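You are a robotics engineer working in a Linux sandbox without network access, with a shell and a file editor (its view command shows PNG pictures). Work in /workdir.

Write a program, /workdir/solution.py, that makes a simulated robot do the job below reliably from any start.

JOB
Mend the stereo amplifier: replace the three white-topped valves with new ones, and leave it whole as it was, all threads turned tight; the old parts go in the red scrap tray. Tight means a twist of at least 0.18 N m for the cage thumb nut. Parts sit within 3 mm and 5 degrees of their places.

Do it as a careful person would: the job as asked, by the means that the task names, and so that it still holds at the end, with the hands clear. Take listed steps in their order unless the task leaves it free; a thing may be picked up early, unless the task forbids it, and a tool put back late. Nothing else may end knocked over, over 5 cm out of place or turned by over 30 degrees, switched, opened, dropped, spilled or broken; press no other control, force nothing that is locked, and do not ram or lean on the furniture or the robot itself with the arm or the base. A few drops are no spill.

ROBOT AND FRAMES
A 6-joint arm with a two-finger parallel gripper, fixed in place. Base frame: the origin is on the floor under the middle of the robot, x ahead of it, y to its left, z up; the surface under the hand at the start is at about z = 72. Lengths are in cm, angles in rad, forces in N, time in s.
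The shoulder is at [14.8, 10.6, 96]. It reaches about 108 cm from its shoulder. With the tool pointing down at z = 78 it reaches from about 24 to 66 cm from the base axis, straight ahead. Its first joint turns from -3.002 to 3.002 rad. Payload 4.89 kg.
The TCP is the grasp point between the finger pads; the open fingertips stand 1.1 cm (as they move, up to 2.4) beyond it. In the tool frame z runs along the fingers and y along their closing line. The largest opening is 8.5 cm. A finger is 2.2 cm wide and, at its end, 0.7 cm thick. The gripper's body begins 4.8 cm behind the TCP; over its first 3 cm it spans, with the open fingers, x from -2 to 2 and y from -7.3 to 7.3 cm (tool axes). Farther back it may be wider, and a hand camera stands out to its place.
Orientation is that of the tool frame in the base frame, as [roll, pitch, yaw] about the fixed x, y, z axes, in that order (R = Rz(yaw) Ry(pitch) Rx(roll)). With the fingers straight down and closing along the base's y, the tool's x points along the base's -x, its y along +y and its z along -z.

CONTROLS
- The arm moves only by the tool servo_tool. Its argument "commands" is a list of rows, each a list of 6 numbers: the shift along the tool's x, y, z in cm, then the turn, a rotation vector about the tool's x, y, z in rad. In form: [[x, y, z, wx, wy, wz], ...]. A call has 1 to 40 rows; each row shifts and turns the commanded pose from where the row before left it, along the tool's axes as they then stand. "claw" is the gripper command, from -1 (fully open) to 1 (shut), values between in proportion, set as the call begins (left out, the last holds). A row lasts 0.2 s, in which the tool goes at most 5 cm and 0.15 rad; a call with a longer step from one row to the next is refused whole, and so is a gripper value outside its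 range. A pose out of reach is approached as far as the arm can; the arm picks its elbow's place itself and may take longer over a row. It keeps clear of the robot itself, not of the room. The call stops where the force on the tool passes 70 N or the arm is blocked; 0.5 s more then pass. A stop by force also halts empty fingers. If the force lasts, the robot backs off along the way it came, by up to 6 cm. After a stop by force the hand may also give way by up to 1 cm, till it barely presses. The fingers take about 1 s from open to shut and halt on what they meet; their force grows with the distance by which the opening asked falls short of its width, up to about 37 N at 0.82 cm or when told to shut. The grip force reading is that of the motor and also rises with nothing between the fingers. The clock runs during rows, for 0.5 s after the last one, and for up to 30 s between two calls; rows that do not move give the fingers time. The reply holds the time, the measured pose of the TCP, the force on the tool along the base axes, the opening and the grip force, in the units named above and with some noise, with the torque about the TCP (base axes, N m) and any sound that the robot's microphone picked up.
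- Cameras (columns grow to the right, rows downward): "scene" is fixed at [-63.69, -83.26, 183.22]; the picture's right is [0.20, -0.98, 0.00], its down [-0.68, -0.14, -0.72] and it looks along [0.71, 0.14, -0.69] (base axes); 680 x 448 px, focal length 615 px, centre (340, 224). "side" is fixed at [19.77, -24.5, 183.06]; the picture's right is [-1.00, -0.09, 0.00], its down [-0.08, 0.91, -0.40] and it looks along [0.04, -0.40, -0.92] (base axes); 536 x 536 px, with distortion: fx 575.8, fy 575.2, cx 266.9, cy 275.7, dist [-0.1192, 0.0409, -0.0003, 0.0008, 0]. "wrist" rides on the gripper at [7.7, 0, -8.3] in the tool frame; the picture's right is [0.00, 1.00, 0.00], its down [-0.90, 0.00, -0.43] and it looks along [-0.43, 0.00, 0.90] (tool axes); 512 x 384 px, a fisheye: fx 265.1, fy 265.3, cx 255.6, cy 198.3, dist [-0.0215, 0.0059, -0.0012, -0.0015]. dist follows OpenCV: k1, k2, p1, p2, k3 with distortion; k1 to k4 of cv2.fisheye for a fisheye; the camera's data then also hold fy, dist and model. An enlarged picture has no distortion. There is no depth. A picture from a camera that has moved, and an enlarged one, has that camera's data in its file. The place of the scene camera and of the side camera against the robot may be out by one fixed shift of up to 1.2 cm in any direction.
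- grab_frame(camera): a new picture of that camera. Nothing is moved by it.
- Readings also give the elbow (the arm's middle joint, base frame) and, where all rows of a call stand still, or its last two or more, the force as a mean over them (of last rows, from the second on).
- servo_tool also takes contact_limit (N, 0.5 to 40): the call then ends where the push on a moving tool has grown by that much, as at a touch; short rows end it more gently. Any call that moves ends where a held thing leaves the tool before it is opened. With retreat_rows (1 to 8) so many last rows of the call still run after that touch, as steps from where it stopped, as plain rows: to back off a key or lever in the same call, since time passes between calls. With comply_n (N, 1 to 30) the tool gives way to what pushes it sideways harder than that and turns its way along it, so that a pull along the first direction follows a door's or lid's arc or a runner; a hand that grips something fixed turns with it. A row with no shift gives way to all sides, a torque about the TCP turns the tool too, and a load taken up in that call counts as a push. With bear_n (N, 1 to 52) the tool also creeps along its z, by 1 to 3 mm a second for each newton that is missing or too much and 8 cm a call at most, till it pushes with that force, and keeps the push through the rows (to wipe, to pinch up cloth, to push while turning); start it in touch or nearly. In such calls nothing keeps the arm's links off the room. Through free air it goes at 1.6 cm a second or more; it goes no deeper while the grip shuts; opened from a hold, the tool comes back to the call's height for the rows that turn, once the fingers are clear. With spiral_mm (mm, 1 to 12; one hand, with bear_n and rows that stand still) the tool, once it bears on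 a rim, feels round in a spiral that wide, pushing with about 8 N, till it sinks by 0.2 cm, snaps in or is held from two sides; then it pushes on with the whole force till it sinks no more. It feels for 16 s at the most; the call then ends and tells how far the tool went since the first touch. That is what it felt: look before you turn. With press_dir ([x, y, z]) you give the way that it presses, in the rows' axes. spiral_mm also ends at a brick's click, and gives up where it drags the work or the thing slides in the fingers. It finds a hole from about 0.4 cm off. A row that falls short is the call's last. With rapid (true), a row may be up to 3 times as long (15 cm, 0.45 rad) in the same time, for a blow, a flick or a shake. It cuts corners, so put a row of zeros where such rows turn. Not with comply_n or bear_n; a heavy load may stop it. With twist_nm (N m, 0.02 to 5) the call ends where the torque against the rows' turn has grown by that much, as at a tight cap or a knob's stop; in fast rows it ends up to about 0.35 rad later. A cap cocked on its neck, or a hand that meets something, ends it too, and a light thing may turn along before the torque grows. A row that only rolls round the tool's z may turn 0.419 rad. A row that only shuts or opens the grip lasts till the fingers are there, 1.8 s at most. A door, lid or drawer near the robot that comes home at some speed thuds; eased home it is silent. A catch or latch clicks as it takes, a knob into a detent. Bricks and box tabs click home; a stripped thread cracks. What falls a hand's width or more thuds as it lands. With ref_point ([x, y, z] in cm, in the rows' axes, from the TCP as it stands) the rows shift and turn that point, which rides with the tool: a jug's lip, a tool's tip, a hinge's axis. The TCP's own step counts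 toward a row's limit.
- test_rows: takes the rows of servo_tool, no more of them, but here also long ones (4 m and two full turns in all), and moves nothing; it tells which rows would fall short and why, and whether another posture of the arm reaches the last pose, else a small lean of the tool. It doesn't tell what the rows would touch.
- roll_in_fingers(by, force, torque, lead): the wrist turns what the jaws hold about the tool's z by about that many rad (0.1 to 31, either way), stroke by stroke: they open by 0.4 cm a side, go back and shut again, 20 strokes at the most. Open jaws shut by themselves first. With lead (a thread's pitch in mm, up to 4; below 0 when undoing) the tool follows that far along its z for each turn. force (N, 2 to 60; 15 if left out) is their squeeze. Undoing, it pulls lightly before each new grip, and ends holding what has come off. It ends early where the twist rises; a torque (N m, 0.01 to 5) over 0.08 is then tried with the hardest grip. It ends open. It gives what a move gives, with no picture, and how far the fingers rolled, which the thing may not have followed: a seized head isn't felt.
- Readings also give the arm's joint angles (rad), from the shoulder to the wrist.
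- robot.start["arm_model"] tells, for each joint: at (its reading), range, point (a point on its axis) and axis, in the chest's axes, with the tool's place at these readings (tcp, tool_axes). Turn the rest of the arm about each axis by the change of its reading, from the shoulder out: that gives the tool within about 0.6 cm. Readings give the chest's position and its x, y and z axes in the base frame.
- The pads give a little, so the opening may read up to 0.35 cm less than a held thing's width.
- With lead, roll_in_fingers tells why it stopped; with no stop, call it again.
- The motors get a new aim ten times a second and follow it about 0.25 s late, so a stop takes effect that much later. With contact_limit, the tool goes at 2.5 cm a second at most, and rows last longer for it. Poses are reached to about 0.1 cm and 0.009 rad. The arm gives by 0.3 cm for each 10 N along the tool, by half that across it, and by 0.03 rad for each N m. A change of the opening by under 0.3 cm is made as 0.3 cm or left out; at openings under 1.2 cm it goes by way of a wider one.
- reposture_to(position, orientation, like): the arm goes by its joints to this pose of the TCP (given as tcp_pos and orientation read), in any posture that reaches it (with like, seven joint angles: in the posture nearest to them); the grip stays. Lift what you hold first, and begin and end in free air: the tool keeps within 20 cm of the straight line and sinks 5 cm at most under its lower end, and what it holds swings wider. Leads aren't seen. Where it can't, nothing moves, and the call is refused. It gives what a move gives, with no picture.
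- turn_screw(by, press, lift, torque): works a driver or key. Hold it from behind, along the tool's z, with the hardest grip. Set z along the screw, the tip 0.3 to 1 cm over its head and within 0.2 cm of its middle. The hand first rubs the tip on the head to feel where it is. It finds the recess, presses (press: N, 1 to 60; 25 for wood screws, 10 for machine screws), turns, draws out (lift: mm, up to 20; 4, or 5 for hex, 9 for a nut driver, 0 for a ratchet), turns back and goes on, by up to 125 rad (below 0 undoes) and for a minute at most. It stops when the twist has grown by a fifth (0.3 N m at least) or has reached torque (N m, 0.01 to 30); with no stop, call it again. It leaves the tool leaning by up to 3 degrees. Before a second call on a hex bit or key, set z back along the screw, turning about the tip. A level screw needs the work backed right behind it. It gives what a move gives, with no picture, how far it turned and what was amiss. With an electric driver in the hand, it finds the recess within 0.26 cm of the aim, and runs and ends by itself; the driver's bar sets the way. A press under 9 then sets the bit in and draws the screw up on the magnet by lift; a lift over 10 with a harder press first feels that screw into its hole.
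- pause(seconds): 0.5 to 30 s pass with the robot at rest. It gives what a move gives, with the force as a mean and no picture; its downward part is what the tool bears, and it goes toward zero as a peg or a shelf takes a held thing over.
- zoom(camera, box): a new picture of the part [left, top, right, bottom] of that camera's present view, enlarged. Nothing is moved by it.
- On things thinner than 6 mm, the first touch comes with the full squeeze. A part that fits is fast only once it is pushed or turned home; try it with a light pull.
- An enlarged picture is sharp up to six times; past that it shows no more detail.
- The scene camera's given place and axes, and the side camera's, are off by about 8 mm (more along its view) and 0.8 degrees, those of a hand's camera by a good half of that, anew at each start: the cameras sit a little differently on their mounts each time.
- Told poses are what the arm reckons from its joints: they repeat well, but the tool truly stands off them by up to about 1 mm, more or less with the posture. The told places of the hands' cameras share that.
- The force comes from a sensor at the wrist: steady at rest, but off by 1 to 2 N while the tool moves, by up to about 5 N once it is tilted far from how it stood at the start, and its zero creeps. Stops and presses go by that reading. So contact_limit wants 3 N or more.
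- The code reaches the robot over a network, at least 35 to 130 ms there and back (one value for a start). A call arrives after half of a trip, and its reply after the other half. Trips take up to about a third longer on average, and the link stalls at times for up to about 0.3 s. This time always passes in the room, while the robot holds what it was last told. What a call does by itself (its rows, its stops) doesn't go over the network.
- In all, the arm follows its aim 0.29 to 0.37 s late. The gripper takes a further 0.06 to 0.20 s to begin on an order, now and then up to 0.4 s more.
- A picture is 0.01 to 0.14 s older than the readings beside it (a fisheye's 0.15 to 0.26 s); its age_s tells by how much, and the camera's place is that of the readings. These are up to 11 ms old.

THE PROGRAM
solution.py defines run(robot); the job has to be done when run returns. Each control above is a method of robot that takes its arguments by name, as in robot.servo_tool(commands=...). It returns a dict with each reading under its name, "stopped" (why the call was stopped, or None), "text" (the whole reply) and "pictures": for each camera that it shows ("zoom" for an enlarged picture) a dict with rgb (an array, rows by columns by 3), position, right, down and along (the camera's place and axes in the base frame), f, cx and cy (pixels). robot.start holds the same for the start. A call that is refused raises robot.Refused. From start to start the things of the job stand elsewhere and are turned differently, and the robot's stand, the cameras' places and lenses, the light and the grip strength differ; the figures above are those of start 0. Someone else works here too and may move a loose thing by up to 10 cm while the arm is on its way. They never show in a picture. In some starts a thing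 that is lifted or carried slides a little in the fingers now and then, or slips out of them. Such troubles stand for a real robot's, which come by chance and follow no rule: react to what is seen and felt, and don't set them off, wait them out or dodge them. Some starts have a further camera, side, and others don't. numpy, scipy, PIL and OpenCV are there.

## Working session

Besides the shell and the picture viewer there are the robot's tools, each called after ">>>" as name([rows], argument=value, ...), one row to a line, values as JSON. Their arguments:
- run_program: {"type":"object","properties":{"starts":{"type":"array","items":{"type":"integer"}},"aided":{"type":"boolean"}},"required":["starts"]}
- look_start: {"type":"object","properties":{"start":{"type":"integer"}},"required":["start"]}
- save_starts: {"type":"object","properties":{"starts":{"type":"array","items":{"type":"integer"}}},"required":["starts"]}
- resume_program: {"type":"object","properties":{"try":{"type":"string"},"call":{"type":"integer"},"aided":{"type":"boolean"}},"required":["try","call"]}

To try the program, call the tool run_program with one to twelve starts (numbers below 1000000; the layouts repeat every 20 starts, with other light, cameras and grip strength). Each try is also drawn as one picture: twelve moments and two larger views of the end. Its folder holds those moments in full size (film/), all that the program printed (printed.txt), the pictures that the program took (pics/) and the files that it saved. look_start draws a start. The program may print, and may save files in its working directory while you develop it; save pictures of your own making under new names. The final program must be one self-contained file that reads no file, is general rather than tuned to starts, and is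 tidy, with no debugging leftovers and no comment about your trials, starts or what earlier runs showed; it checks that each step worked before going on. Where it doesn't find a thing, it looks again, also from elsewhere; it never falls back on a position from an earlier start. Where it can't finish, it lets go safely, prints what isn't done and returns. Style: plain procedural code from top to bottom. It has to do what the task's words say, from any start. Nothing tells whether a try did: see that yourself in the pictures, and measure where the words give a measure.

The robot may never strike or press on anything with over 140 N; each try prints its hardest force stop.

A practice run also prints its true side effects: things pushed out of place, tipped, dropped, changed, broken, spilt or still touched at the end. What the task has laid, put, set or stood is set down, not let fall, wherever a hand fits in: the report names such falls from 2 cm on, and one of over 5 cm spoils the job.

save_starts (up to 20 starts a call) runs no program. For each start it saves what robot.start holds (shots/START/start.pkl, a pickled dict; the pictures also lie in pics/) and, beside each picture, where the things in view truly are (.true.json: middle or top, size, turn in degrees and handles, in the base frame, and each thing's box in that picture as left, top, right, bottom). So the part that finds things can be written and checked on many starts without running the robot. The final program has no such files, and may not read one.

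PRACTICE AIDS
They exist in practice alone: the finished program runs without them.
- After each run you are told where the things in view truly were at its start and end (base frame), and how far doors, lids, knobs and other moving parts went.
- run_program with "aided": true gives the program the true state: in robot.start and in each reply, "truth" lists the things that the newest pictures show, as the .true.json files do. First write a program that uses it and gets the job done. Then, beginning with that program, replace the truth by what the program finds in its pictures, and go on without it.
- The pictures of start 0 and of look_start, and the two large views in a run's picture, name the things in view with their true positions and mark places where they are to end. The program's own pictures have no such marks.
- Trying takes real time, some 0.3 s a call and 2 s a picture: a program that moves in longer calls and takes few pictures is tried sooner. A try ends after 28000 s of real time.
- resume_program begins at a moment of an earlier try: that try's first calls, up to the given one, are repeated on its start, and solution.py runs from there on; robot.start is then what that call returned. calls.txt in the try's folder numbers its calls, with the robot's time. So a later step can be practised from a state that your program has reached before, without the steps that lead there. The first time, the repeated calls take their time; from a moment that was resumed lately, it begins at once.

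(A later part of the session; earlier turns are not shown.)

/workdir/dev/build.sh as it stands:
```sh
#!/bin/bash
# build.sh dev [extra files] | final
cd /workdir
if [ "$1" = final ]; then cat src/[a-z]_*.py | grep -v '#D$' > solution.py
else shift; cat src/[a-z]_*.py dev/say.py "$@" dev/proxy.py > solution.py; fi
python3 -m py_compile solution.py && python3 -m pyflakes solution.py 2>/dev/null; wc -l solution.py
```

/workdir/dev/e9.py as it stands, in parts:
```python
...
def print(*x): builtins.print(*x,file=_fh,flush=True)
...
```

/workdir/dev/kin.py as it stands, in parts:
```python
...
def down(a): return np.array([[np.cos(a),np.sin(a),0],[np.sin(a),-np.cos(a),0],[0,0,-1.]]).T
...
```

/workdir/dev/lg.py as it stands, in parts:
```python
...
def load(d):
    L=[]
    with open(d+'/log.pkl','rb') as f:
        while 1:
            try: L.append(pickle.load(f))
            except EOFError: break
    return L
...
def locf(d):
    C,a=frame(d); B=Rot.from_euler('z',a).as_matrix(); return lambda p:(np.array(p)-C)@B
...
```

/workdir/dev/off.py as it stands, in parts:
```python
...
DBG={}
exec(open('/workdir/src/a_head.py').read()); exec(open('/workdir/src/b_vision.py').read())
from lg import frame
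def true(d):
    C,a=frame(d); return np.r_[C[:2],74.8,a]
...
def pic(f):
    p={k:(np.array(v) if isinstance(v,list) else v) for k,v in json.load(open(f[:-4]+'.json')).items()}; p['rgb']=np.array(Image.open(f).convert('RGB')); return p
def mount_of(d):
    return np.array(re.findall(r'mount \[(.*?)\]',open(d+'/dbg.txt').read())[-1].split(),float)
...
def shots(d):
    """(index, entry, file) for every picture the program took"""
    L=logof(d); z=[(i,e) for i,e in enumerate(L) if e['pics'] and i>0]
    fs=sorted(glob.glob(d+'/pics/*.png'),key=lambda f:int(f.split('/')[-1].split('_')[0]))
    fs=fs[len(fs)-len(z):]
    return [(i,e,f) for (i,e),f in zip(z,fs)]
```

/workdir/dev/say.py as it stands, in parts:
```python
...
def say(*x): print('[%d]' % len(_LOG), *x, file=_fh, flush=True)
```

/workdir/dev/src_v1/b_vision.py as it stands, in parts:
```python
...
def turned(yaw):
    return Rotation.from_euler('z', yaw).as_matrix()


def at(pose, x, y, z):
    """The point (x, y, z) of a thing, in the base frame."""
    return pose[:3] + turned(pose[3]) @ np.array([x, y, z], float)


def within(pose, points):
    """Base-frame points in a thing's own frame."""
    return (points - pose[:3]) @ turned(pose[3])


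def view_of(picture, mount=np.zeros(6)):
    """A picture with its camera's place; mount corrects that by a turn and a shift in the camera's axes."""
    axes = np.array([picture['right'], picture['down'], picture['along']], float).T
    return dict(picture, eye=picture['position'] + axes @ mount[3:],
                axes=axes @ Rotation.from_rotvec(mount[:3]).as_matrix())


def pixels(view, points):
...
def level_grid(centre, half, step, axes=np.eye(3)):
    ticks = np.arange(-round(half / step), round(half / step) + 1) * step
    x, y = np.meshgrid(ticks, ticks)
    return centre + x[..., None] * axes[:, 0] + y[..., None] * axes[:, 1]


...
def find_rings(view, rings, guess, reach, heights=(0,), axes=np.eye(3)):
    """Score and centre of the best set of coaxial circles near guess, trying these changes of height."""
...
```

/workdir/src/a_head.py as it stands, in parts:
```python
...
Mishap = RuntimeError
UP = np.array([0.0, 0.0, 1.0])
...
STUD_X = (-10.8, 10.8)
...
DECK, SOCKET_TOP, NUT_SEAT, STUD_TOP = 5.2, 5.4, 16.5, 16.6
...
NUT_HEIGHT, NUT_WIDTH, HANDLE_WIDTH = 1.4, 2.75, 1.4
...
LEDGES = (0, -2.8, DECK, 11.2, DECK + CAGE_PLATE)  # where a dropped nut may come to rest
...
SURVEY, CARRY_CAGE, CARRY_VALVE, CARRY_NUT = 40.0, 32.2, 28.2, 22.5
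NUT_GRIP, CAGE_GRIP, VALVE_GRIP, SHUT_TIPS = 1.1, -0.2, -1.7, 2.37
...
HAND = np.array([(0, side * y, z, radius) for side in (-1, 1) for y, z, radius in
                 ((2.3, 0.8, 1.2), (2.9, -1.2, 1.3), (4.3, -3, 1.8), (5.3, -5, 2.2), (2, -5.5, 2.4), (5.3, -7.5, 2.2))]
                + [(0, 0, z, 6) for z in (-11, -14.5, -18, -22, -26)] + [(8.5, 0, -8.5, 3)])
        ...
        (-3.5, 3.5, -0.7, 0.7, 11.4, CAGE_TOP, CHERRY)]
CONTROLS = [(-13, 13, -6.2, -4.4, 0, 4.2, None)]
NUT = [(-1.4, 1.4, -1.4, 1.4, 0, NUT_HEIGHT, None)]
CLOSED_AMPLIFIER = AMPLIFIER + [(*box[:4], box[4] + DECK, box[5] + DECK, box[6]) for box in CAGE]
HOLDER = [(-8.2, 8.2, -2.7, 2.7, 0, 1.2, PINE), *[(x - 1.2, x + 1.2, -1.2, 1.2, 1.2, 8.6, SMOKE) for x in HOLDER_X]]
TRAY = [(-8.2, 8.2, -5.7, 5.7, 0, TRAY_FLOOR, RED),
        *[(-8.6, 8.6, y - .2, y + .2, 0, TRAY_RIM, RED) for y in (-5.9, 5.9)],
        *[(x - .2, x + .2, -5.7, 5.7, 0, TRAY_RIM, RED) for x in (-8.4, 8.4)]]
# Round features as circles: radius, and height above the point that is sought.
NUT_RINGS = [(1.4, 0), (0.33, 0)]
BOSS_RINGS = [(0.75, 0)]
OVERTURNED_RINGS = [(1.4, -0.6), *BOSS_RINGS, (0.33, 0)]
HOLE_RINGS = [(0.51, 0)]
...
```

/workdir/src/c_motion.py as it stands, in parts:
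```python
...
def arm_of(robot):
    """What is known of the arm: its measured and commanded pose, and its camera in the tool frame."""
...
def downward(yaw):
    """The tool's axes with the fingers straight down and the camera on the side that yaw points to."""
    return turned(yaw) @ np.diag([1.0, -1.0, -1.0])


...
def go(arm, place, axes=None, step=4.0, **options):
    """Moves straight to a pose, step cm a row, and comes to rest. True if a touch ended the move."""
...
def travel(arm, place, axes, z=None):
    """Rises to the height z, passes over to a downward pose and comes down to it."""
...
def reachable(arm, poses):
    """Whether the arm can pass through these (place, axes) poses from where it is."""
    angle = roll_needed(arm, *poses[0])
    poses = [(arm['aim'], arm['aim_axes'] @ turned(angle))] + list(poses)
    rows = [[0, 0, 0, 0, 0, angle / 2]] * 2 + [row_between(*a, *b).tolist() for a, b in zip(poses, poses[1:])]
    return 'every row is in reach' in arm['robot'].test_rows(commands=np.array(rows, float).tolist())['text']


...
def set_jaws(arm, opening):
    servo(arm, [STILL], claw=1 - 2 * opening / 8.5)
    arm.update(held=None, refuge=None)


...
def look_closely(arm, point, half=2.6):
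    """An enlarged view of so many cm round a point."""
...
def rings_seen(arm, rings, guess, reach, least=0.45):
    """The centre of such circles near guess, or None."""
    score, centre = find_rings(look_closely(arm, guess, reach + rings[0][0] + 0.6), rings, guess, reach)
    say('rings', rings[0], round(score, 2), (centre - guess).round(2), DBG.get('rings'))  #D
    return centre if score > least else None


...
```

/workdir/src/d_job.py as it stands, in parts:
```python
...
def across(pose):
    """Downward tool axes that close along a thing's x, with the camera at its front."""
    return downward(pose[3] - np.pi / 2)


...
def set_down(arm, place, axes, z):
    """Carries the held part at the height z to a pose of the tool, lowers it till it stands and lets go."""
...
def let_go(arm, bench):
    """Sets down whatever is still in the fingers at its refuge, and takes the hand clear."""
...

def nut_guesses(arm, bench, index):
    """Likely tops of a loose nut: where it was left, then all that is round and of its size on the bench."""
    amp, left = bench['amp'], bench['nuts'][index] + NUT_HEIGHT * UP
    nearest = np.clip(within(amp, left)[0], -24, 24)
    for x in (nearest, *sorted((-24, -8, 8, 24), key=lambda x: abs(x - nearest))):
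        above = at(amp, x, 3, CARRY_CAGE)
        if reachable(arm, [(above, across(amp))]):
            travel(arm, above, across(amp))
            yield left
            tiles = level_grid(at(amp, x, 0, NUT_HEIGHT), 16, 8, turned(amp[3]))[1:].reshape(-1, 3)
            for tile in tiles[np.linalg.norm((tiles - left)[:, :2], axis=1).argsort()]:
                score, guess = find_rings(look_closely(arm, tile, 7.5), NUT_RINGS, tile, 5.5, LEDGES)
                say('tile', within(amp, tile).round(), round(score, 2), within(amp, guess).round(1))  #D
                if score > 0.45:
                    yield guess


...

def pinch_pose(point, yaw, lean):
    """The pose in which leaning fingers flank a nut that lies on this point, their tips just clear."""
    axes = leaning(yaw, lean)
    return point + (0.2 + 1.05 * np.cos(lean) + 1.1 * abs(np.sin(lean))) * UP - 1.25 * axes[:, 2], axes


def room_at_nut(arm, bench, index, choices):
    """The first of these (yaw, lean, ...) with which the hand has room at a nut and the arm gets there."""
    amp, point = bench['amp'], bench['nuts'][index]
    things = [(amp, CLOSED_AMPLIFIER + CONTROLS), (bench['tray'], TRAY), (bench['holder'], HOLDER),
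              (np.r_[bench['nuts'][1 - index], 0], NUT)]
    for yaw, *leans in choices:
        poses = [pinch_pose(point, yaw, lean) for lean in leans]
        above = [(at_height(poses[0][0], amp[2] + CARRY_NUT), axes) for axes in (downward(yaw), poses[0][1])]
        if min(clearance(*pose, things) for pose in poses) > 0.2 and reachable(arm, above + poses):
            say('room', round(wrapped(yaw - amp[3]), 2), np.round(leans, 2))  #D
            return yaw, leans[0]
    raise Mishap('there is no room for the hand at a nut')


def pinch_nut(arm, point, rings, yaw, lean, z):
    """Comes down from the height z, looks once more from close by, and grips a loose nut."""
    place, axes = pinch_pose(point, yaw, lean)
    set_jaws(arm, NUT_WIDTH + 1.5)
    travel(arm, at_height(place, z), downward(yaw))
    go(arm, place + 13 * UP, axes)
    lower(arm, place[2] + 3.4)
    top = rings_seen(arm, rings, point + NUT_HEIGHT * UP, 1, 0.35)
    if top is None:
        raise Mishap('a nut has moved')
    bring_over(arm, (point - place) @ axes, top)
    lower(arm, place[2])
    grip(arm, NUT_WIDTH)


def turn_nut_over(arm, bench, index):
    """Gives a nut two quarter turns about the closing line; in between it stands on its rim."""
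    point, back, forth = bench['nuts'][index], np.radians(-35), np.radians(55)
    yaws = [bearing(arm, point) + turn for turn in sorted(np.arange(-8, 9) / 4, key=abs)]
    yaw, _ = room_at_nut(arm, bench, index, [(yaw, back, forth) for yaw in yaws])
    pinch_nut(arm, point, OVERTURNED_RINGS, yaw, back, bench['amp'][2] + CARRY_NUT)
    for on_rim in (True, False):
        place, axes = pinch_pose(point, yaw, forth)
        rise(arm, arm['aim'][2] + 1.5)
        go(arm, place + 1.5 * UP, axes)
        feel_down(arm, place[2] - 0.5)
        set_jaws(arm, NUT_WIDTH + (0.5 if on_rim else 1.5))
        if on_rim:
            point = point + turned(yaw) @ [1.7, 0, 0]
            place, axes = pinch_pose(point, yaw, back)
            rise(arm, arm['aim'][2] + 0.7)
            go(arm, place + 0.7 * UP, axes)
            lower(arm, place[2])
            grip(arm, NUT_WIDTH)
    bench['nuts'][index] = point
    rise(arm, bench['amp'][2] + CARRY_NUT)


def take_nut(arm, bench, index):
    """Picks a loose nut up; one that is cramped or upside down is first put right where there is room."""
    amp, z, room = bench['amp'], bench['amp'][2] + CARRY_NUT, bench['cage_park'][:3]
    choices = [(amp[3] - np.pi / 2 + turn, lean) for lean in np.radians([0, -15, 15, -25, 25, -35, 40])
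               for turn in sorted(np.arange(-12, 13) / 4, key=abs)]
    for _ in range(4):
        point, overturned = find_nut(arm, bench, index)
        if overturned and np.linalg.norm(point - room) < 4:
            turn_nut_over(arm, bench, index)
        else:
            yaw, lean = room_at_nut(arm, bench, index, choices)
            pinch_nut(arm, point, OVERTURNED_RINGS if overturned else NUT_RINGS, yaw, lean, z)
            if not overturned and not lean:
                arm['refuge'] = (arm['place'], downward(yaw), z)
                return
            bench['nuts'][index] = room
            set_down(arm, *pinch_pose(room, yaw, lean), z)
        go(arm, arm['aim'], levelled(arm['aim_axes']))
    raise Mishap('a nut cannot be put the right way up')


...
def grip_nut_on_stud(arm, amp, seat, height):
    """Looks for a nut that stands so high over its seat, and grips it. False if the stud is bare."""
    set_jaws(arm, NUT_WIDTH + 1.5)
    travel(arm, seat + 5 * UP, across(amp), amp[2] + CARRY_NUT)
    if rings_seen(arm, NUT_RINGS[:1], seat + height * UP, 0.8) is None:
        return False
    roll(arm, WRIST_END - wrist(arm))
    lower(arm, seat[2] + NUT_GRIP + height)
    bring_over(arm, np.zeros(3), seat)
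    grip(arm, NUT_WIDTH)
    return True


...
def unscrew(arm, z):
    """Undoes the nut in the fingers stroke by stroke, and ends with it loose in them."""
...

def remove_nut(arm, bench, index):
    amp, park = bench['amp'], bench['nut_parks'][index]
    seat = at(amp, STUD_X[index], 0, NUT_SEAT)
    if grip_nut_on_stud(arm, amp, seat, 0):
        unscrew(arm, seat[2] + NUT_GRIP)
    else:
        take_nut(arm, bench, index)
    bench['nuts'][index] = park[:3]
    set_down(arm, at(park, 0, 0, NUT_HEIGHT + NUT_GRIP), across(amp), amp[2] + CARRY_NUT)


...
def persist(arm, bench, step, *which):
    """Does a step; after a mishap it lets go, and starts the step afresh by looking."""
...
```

View /workdir/v/m.png

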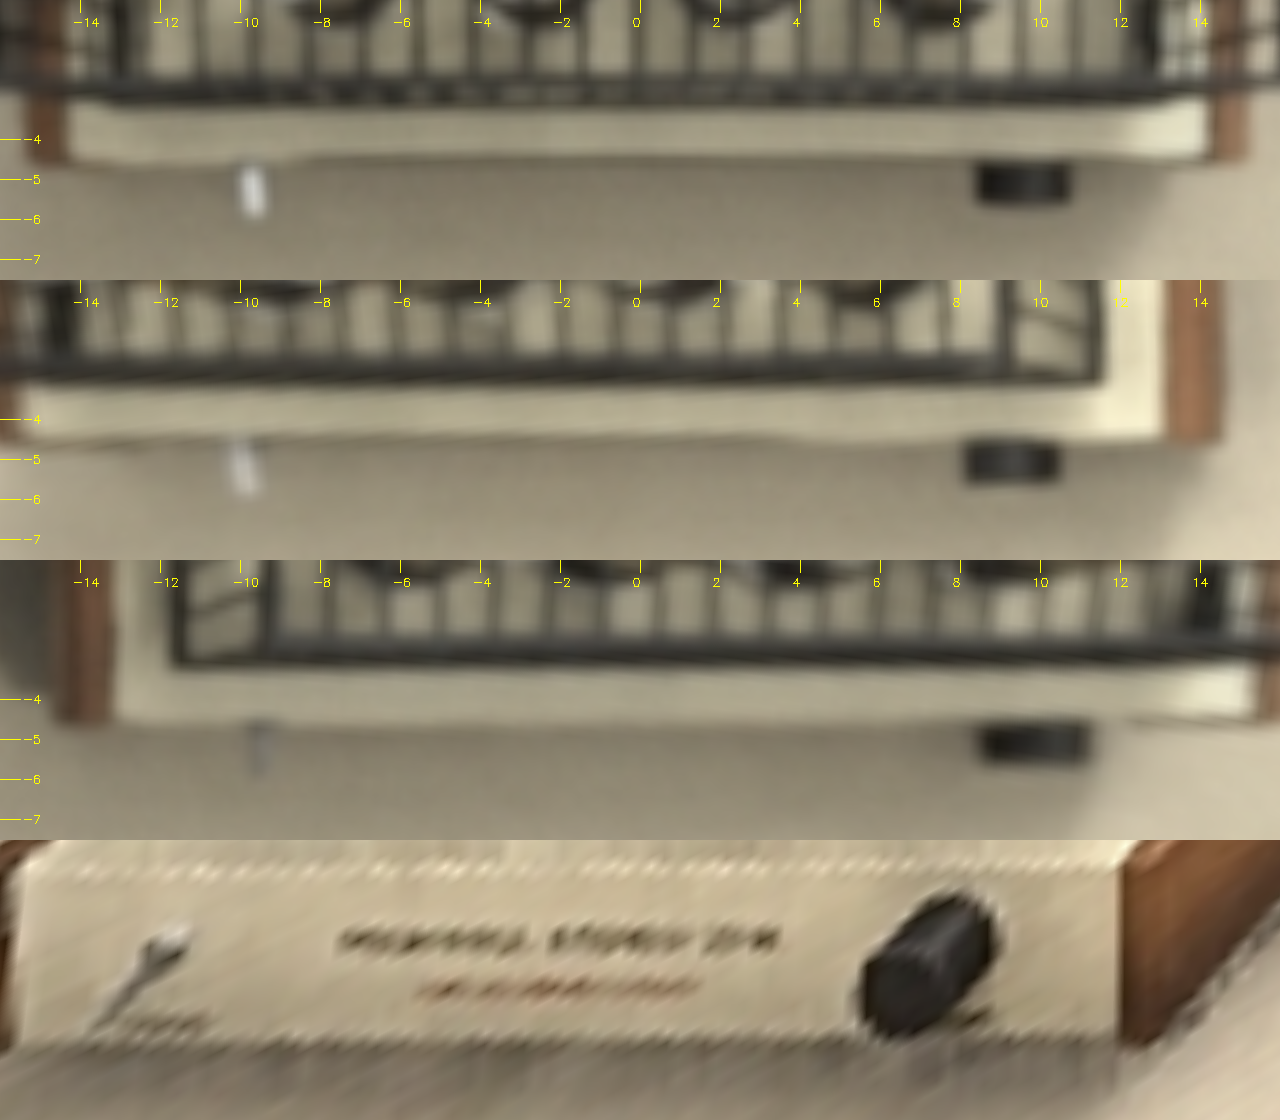

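```bash
cd /workdir && python3 - <<'E'
import sys; sys.path.insert(0,'/workdir/dev')
from off import *
def axis_pt(v,z):
    ray=v['axes']@np.array([(v['rgb'].shape[1]/2-v['cx'])/v['f'],(v['rgb'].shape[0]/2-v['cy'])/v['f'],1]); return v['eye']+ray*(z-v['eye'][2])/ray[2]
d='/workdir/runs/022_start57'; m=mount_of(d); amp=true(d)
nut=at(amp,-15.9,1.3,1.5); seen=set()
for i,e,f in shots(d):
    if i<108 or i>200 or 'zoom' not in f: continue
    v=view_of(pic(f),m); u,w=pixels(v,nut); H,W=v['rgb'].shape[:2]
    if not (0.15*W<u<.85*W and .15*H<w<.85*H): continue
    out=[]
    for tilt in (0,25,50):
        ax=turned(amp[3])@Rotation.from_euler('y',-tilt,degrees=True).as_matrix()
        s,c=find_rings(v,OVERTURNED_RINGS,nut+.7*ax[:,2],1.5,axes=ax)
        out.append('%d: %.2f %s'%(tilt,s,within(amp,c).round(1)))
    s,c=find_rings(v,NUT_RINGS,nut,1.5); out.append('N %.2f %s'%(s,within(amp,c).round(1)))
    s,c=find_rings(v,NUT_RINGS[1:],nut,1.5); out.append('bore %.2f'%s)
    print(i,e['stack'][1],within(amp,v['eye']).round(),W,' | '.join(out))
E
grep "tile" runs/022_start57/dbg.txt | sed -n 1,45p | awk '$0~/\[ *-1[3-8]\.[0-9]* +-?[0-3]\.[0-9]* /' 
```

```text
111 nut_guesses:695 [-11.  -4.  40.] 512 0: 0.27 [-16.4   1.3   2.2] | 25: 0.34 [-16.4   1.3   2. ] | 50: 0.69 [-16.6   1.3   1.7] | N 0.38 [-16.1   2.4   1.5] | bore 0.55
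116 nut_guesses:695 [-11.  -4.  40.] 512 0: 0.31 [-16.4   1.3   2.2] | 25: 0.36 [-16.5   1.3   2. ] | 50: 0.70 [-16.6   1.3   1.7] | N 0.39 [-16.2   0.2   1.5] | bore 0.57
136 find_nut:705 [-8. -4. 40.] 512 0: 0.26 [-16.5   1.3   2.2] | 25: 0.31 [-16.5   1.3   2. ] | 50: 0.65 [-16.7   1.4   1.7] | N 0.30 [-16.2   0.3   1.5] | bore 0.60
138 find_nut:705 [-8. -4. 40.] 512 0: 0.26 [-16.5   1.3   2.2] | 25: 0.32 [-16.5   1.3   2. ] | 50: 0.64 [-16.7   1.3   1.7] | N 0.30 [-16.3   0.3   1.5] | bore 0.59
139 nut_guesses:695 [-8. -4. 40.] 512 0: 0.27 [-16.4   1.3   2.2] | 25: 0.33 [-16.    1.2   2.2] | 50: 0.68 [-16.7   1.3   1.7] | N 0.35 [-16.2   0.3   1.5] | bore 0.64
140 find_nut:705 [-8. -4. 40.] 512 0: 0.26 [-16.5   1.3   2.2] | 25: 0.32 [-16.5   1.3   2. ] | 50: 0.65 [-16.7   1.3   1.7] | N 0.31 [-16.3   0.3   1.5] | bore 0.60
164 nut_guesses:695 [-24.  -4.  40.] 512 0: 0.39 [-16.5   1.2   2.2] | 25: 0.48 [-16.5   1.3   2. ] | 50: 0.71 [-16.6   1.3   1.8] | N 0.54 [-16.4   1.3   1.5] | bore 0.71
165 find_nut:705 [-24.  -4.  40.] 512 0: 0.36 [-16.5   1.2   2.2] | 25: 0.43 [-16.6   1.3   2. ] | 50: 0.69 [-16.6   1.3   1.8] | N 0.50 [-16.5   1.3   1.5] | bore 0.69
170 find_nut:705 [-24.  -4.  40.] 512 0: 0.36 [-16.6   1.2   2.2] | 25: 0.44 [-16.5   1.3   2. ] | 50: 0.68 [-16.6   1.3   1.8] | N 0.49 [-16.4   1.3   1.5] | bore 0.68
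[117] tile [-19.  -0.   1.] 0.41 [-16.1   0.2   1.4]
[140] tile [-16.  -0.   1.] 0.48 [-12.9   3.1  -1.4]
[148] tile [-24.  -0.   1.] 0.26 [-13.2  -1.5  12.6]
[165] tile [-16.   0.   1.] 0.57 [-16.3   1.3   1.4]
```

```bash
cd /workdir && python3 - <<'E'
import sys; sys.path.insert(0,'/workdir/dev')
from off import *
from lg import locf
BORE=[(0.33,0)]
rows=[]
for d in sorted(glob.glob('runs/022_start*')):
    m=mount_of(d); amp=true(d); dbg=open(d+'/dbg.txt').read()
    nutl={int(a):np.array(b.split(),float) for a,b in re.findall(r'\[(\d+)\] nut \S+ \[(.*?)\]',dbg)}
    for i,e,f in shots(d):
        if len(e['stack'])>1 and e['stack'][1].startswith('find_nut') and i+1 in nutl:
            v=view_of(pic(f),m); p=nutl[i+1]; g=at(amp,*p)
            tr=[within(amp,np.array(t['centre'])) for t in e['truth'] if 'nut' in t['name']]
            dist=min([np.linalg.norm(t+[0,0,.7]-p) for t in tr]+[99])
            s,c=find_rings(v,NUT_RINGS,g,1.5); so,co=find_rings(v,OVERTURNED_RINGS,g,1.5)
            b,_=find_rings(v,BORE,c,0.2); bo,_=find_rings(v,BORE,co,0.2)
            rows.append((dist<1.2,round(float(max(s,so)),2),round(float(b),2),round(float(bo),2),d[-2:],p.round().tolist()))
print('TRUE',sorted([r[1:] for r in rows if r[0]])[:9]); print('min bore',sorted([r[1:] for r in rows if r[0]],key=lambda r:r[1])[:5])
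print('FALSE',sorted([r[1:] for r in rows if not r[0]])[-14:]); print('max bore',sorted([r[1:] for r in rows if not r[0]],key=lambda r:r[1])[-8:])
out=[]
for d in sorted(glob.glob('runs/02[012]_start*')):
    m=mount_of(d); amp=true(d)
    for i,e,f in shots(d):
        if len(e['stack'])>2 and e['stack'][2].startswith('pinch_nut'):
            v=view_of(pic(f),m)
            ray=v['axes']@np.array([(v['rgb'].shape[1]/2-v['cx'])/v['f'],(v['rgb'].shape[0]/2-v['cy'])/v['f'],1])
            tr=[np.array(t['centre'])+[0,0,.7] for t in e['truth'] if 'nut' in t['name']]
            if not tr: continue
            g=min(tr,key=lambda t:np.linalg.norm(np.cross(t-v['eye'],ray)))
            if np.linalg.norm(np.cross(g-v['eye'],ray))>1.5: continue
            b,c=find_rings(v,BORE,g+[.3,.2,0],1); out.append((round(float(b),2),round(float(np.linalg.norm(c-g)),2)))
o=np.array(out); print(len(o),'bore-only close: min',np.sort(o[:,0])[:6],'max err',np.sort(o[:,1])[-6:])
E
```

```text
TRUE [(0.47, 0.62, 0.63, '57', [-16.0, 1.0, 1.0]), (0.47, 0.63, 0.63, '57', [-16.0, 1.0, 1.0]), (0.47, 0.65, 0.65, '57', [-16.0, 1.0, 1.0]), (0.47, 0.66, 0.66, '57', [-16.0, 1.0, 1.0]), (0.48, 0.65, 0.65, '57', [-16.0, 1.0, 1.0]), (0.49, 0.68, 0.68, '57', [-16.0, 1.0, 1.0]), (0.49, 0.7, 0.7, '57', [-16.0, 1.0, 1.0]), (0.65, 0.94, 0.94, '41', [-29.0, -5.0, 1.0]), (0.69, 0.92, 0.9, '44', [-7.0, 1.0, 16.0])]
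min bore [(0.47, 0.62, 0.63, '57', [-16.0, 1.0, 1.0]), (0.47, 0.63, 0.63, '57', [-16.0, 1.0, 1.0]), (0.47, 0.65, 0.65, '57', [-16.0, 1.0, 1.0]), (0.48, 0.65, 0.65, '57', [-16.0, 1.0, 1.0]), (0.47, 0.66, 0.66, '57', [-16.0, 1.0, 1.0])]
FALSE [(0.51, 0.88, 0.87, '44', [-23.0, 8.0, 16.0]), (0.51, 0.88, 0.88, '44', [-23.0, 8.0, 16.0]), (0.51, 0.88, 0.88, '57', [-23.0, 8.0, 16.0]), (0.51, 0.88, 0.88, '57', [-23.0, 8.0, 16.0]), (0.51, 0.88, 0.88, '57', [-23.0, 8.0, 16.0]), (0.51, 0.88, 0.88, '57', [-23.0, 8.0, 16.0]), (0.51, 0.89, 0.68, '57', [-12.0, 3.0, -1.0]), (0.51, 0.9, 0.7, '57', [-12.0, 3.0, -1.0]), (0.52, 0.84, 0.56, '41', [-11.0, 3.0, -1.0]), (0.53, 0.87, 0.5, '46', [-11.0, 3.0, -1.0]), (0.53, 0.87, 0.52, '48', [-11.0, 3.0, -1.0]), (0.53, 0.9, 0.51, '55', [-11.0, 3.0, -1.0]), (0.54, 0.91, 0.54, '51', [-11.0, 3.0, -1.0]), (0.54, 0.92, 0.58, '51', [-11.0, 3.0, -1.0])]
max bore [(0.5, 0.88, 0.88, '57', [-23.0, 8.0, 16.0]), (0.51, 0.89, 0.68, '57', [-12.0, 3.0, -1.0]), (0.53, 0.9, 0.51, '55', [-11.0, 3.0, -1.0]), (0.51, 0.9, 0.7, '57', [-12.0, 3.0, -1.0]), (0.54, 0.91, 0.54, '51', [-11.0, 3.0, -1.0]), (0.54, 0.92, 0.58, '51', [-11.0, 3.0, -1.0]), (0.49, 0.92, 0.55, '57', [-11.0, 2.0, -1.0]), (0.48, 0.92, 0.57, '57', [-11.0, 2.0, -1.0])]
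134 bore-only close: min [0.91 0.91 0.91 0.91 0.91 0.91] max err [0.18 0.19 0.19 0.2  0.21 0.24]
```

```bash
cd /workdir && python3 - <<'E'
p='src/d_job.py'; s=open(p).read()
def rep(a,b):
    global s
    assert s.count(a)==1,(s.count(a),a); s=s.replace(a,b)
a=s.index("def nut_guesses"); b=s.index("def pinch_pose")
s=s[:a]+'''def obstacles(bench):
    return [(bench['amp'], CLOSED_AMPLIFIER + CONTROLS), (bench['tray'], TRAY), (bench['holder'], HOLDER)]


def can_lie_at(bench, top):
    """Whether a loose nut can have its top here: it rests on what stands below, or else on the bench."""
    amp, grounds = bench['amp'], []
    for pose, shape in obstacles(bench):
        x, y, _ = within(pose, top)
        grounds += [box[5] for box in shape if box[0] < x < box[1] and box[2] < y < box[3] and box[6]]
    height = top[2] - NUT_HEIGHT - amp[2]
    on_stud = min(np.linalg.norm(top - at(amp, x, 0, NUT_SEAT)) for x in STUD_X) < 1.5
    return not on_stud and (abs(height - max(grounds)) < 0.6 if grounds else height < 0.6)


def nut_guesses(arm, bench, index):
    """Likely tops of a loose nut: where it was left, then all that is round and of its size on the bench."""
    amp, left = bench['amp'], bench['nuts'][index] + NUT_HEIGHT * UP
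    nearest = np.clip(within(amp, left)[0], -24, 24)
    for x in (nearest, *sorted((-24, -16, -4, 4, 16, 24), key=lambda x: abs(x - nearest))):
        above = at(amp, x, 3, CARRY_CAGE)
        if reachable(arm, [(above, across(amp))]):
            travel(arm, above, across(amp))
            yield left
            tiles = level_grid(at(amp, x, 0, NUT_HEIGHT), 16, 8, turned(amp[3]))[1:].reshape(-1, 3)
            for tile in tiles[np.linalg.norm((tiles - left)[:, :2], axis=1).argsort()]:
                view = look_closely(arm, tile, 7.5)
                fits = [find_rings(view, NUT_RINGS, tile, 5.5, (ledge,)) for ledge in LEDGES]
                score, guess = max(fits, key=lambda fit: fit[0] * can_lie_at(bench, fit[1]))
                say('tile', within(amp, tile).round(), round(score, 2), within(amp, guess).round(1))  #D
                if score > 0.42 and can_lie_at(bench, guess):
                    yield guess


def find_nut(arm, bench, index):
    """The point that a loose nut lies on, and whether it lies upside down."""
    nuts = bench['nuts']
    for guess in nut_guesses(arm, bench, index):
        view = look_closely(arm, guess, 3.5)
        score, top = find_rings(view, OVERTURNED_RINGS, guess, 1.5)
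        overturned = find_rings(view, BOSS_RINGS, top, 0.1)[0] > 0.25
        say('overturned', overturned)  #D
        if not overturned or score < 0.6:
            score, top = find_rings(view, NUT_RINGS, guess, 1.5)
        say('nut', round(score, 2), within(bench['amp'], top).round(2))  #D
        if score > 0.42 and can_lie_at(bench, top):
            if np.linalg.norm(top - NUT_HEIGHT * UP - nuts[1 - index]) < 1.5:
                nuts[1 - index] = nuts[index]
            nuts[index] = top - NUT_HEIGHT * UP
            return nuts[index], overturned
    raise Mishap('a nut was not found')


'''+s[b:]
rep("""    things = [(amp, CLOSED_AMPLIFIER + CONTROLS), (bench['tray'], TRAY), (bench['holder'], HOLDER),
              (np.r_[bench['nuts'][1 - index], 0], NUT)]
""","""    things = obstacles(bench) + [(np.r_[bench['nuts'][1 - index], 0], NUT)]
""")
rep("def pinch_nut(arm, point, rings, yaw, lean, z):","def pinch_nut(arm, point, yaw, lean, z):")
rep("rings_seen(arm, rings, point + NUT_HEIGHT * UP, 1, 0.35)","rings_seen(arm, BORE_RINGS, point + NUT_HEIGHT * UP, 1)")
rep("pinch_nut(arm, point, OVERTURNED_RINGS, yaw, back,","pinch_nut(arm, point, yaw, back,")
rep("pinch_nut(arm, point, OVERTURNED_RINGS if overturned else NUT_RINGS, yaw, lean, z)","pinch_nut(arm, point, yaw, lean, z)")
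rep("""                arm['refuge'] = (arm['place'], downward(yaw), z)
                return
""","""                return
""")
rep("rings_seen(arm, NUT_RINGS[:1], seat","rings_seen(arm, WHEEL_RINGS, seat")
rep("""def remove_nut(arm, bench, index):
    amp, park = bench['amp'], bench['nut_parks'][index]
""","""def nut_refuge(bench, index):
    amp = bench['amp']
    return at(bench['nut_parks'][index], 0, 0, NUT_HEIGHT + NUT_GRIP), across(amp), amp[2] + CARRY_NUT


def remove_nut(arm, bench, index):
    amp = bench['amp']
""")
rep("""    bench['nuts'][index] = park[:3]
    set_down(arm, at(park, 0, 0, NUT_HEIGHT + NUT_GRIP), across(amp), amp[2] + CARRY_NUT)
""","""    set_down(arm, *nut_refuge(bench, index))
    bench['nuts'][index] = bench['nut_parks'][index][:3]
""")
rep("""        take_nut(arm, bench, index)
        top = rings_seen""","""        take_nut(arm, bench, index)
        arm['refuge'] = nut_refuge(bench, index)
        top = rings_seen""")
open(p,'w').write(s)
p='src/a_head.py'; s=open(p).read()
rep("CONTROLS = [(-13, 13, -6.2, -4.4, 0, 4.2, None)]","CONTROLS = [(-9.9, -9.3, -6, -4.4, 1.8, 3.3, None), (8.4, 10.8, -5.7, -4.4, 1.5, 3.9, None)]")
rep("((2.3, 0.8, 1.2),","((2.3, 0.8, 1.1),")
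rep("""NUT_RINGS = [(1.4, 0), (0.33, 0)]
BOSS_RINGS = [(0.75, 0)]
OVERTURNED_RINGS = [(1.4, -0.6), *BOSS_RINGS, (0.33, 0)]""","""WHEEL_RINGS, BOSS_RINGS, BORE_RINGS = [(1.4, 0)], [(0.75, 0)], [(0.33, 0)]
NUT_RINGS = WHEEL_RINGS + BORE_RINGS
OVERTURNED_RINGS = [(1.4, -0.6)] + BOSS_RINGS + BORE_RINGS""")
open(p,'w').write(s)
E
cat > dev/e17.py <<'E'


def run(robot):
    arm, bench = arm_of(robot), {}
    rng = np.random.default_rng(int(abs(sum(robot.start['pictures']['wrist']['position'])) * 1000) + 1)
    persist(arm, bench, survey_bench)
    amp = bench['amp']
    for index in (0, 1):
        seat = at(amp, STUD_X[index], 0, NUT_SEAT)
        grip_nut_on_stud(arm, amp, seat, 0)
        try:
            unscrew(arm, seat[2] + NUT_GRIP)
            go(arm, arm['aim'] + turned(rng.uniform(0, 6.28)) @ [rng.uniform(.2, .7), 0, 0])
        except Mishap:
            pass
        set_jaws(arm, 5)
        robot.pause(seconds=2)
        say('DROPPED', index)
        let_go(arm, bench)
        try:
            persist(arm, bench, remove_nut, index)
            print('recovered', index)
        except Mishap as m:
            print('FAILED', m)
            let_go(arm, bench)
E
dev/build.sh dev dev/e17.py
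cat > dev/drops.py <<'E'
import sys,glob,re; sys.path.insert(0,'dev')
from lg import *
for d in sorted(glob.glob(f'runs/{sys.argv[1]}_start*')):
    L=load(d); loc=locf(d); out=[]
    for i,e in enumerate(L):
        if e['call']=='pause':
            for j in range(i+5,len(L)):
                t=[t for t in L[j].get('truth',[]) if 'nut' in t['name'] and np.linalg.norm(loc(t['centre'])-[10.8,0,90.6])>.2 and (not out or np.linalg.norm(loc(t['centre'])-[-5.5,-9.8,75.5])>.8)]
                if t: out.append((loc(t[0]['centre']).round(1).tolist(),t[0]['tilt'])); break
    t=open(d+'/dbg.txt').read()
    print(d[-2:],out,re.findall(r'\] room (.*)',t),'tiles',t.count('tile'),open(d+'/printed.txt').read().count('recovered'))
E
```

```text
1305 solution.py
```

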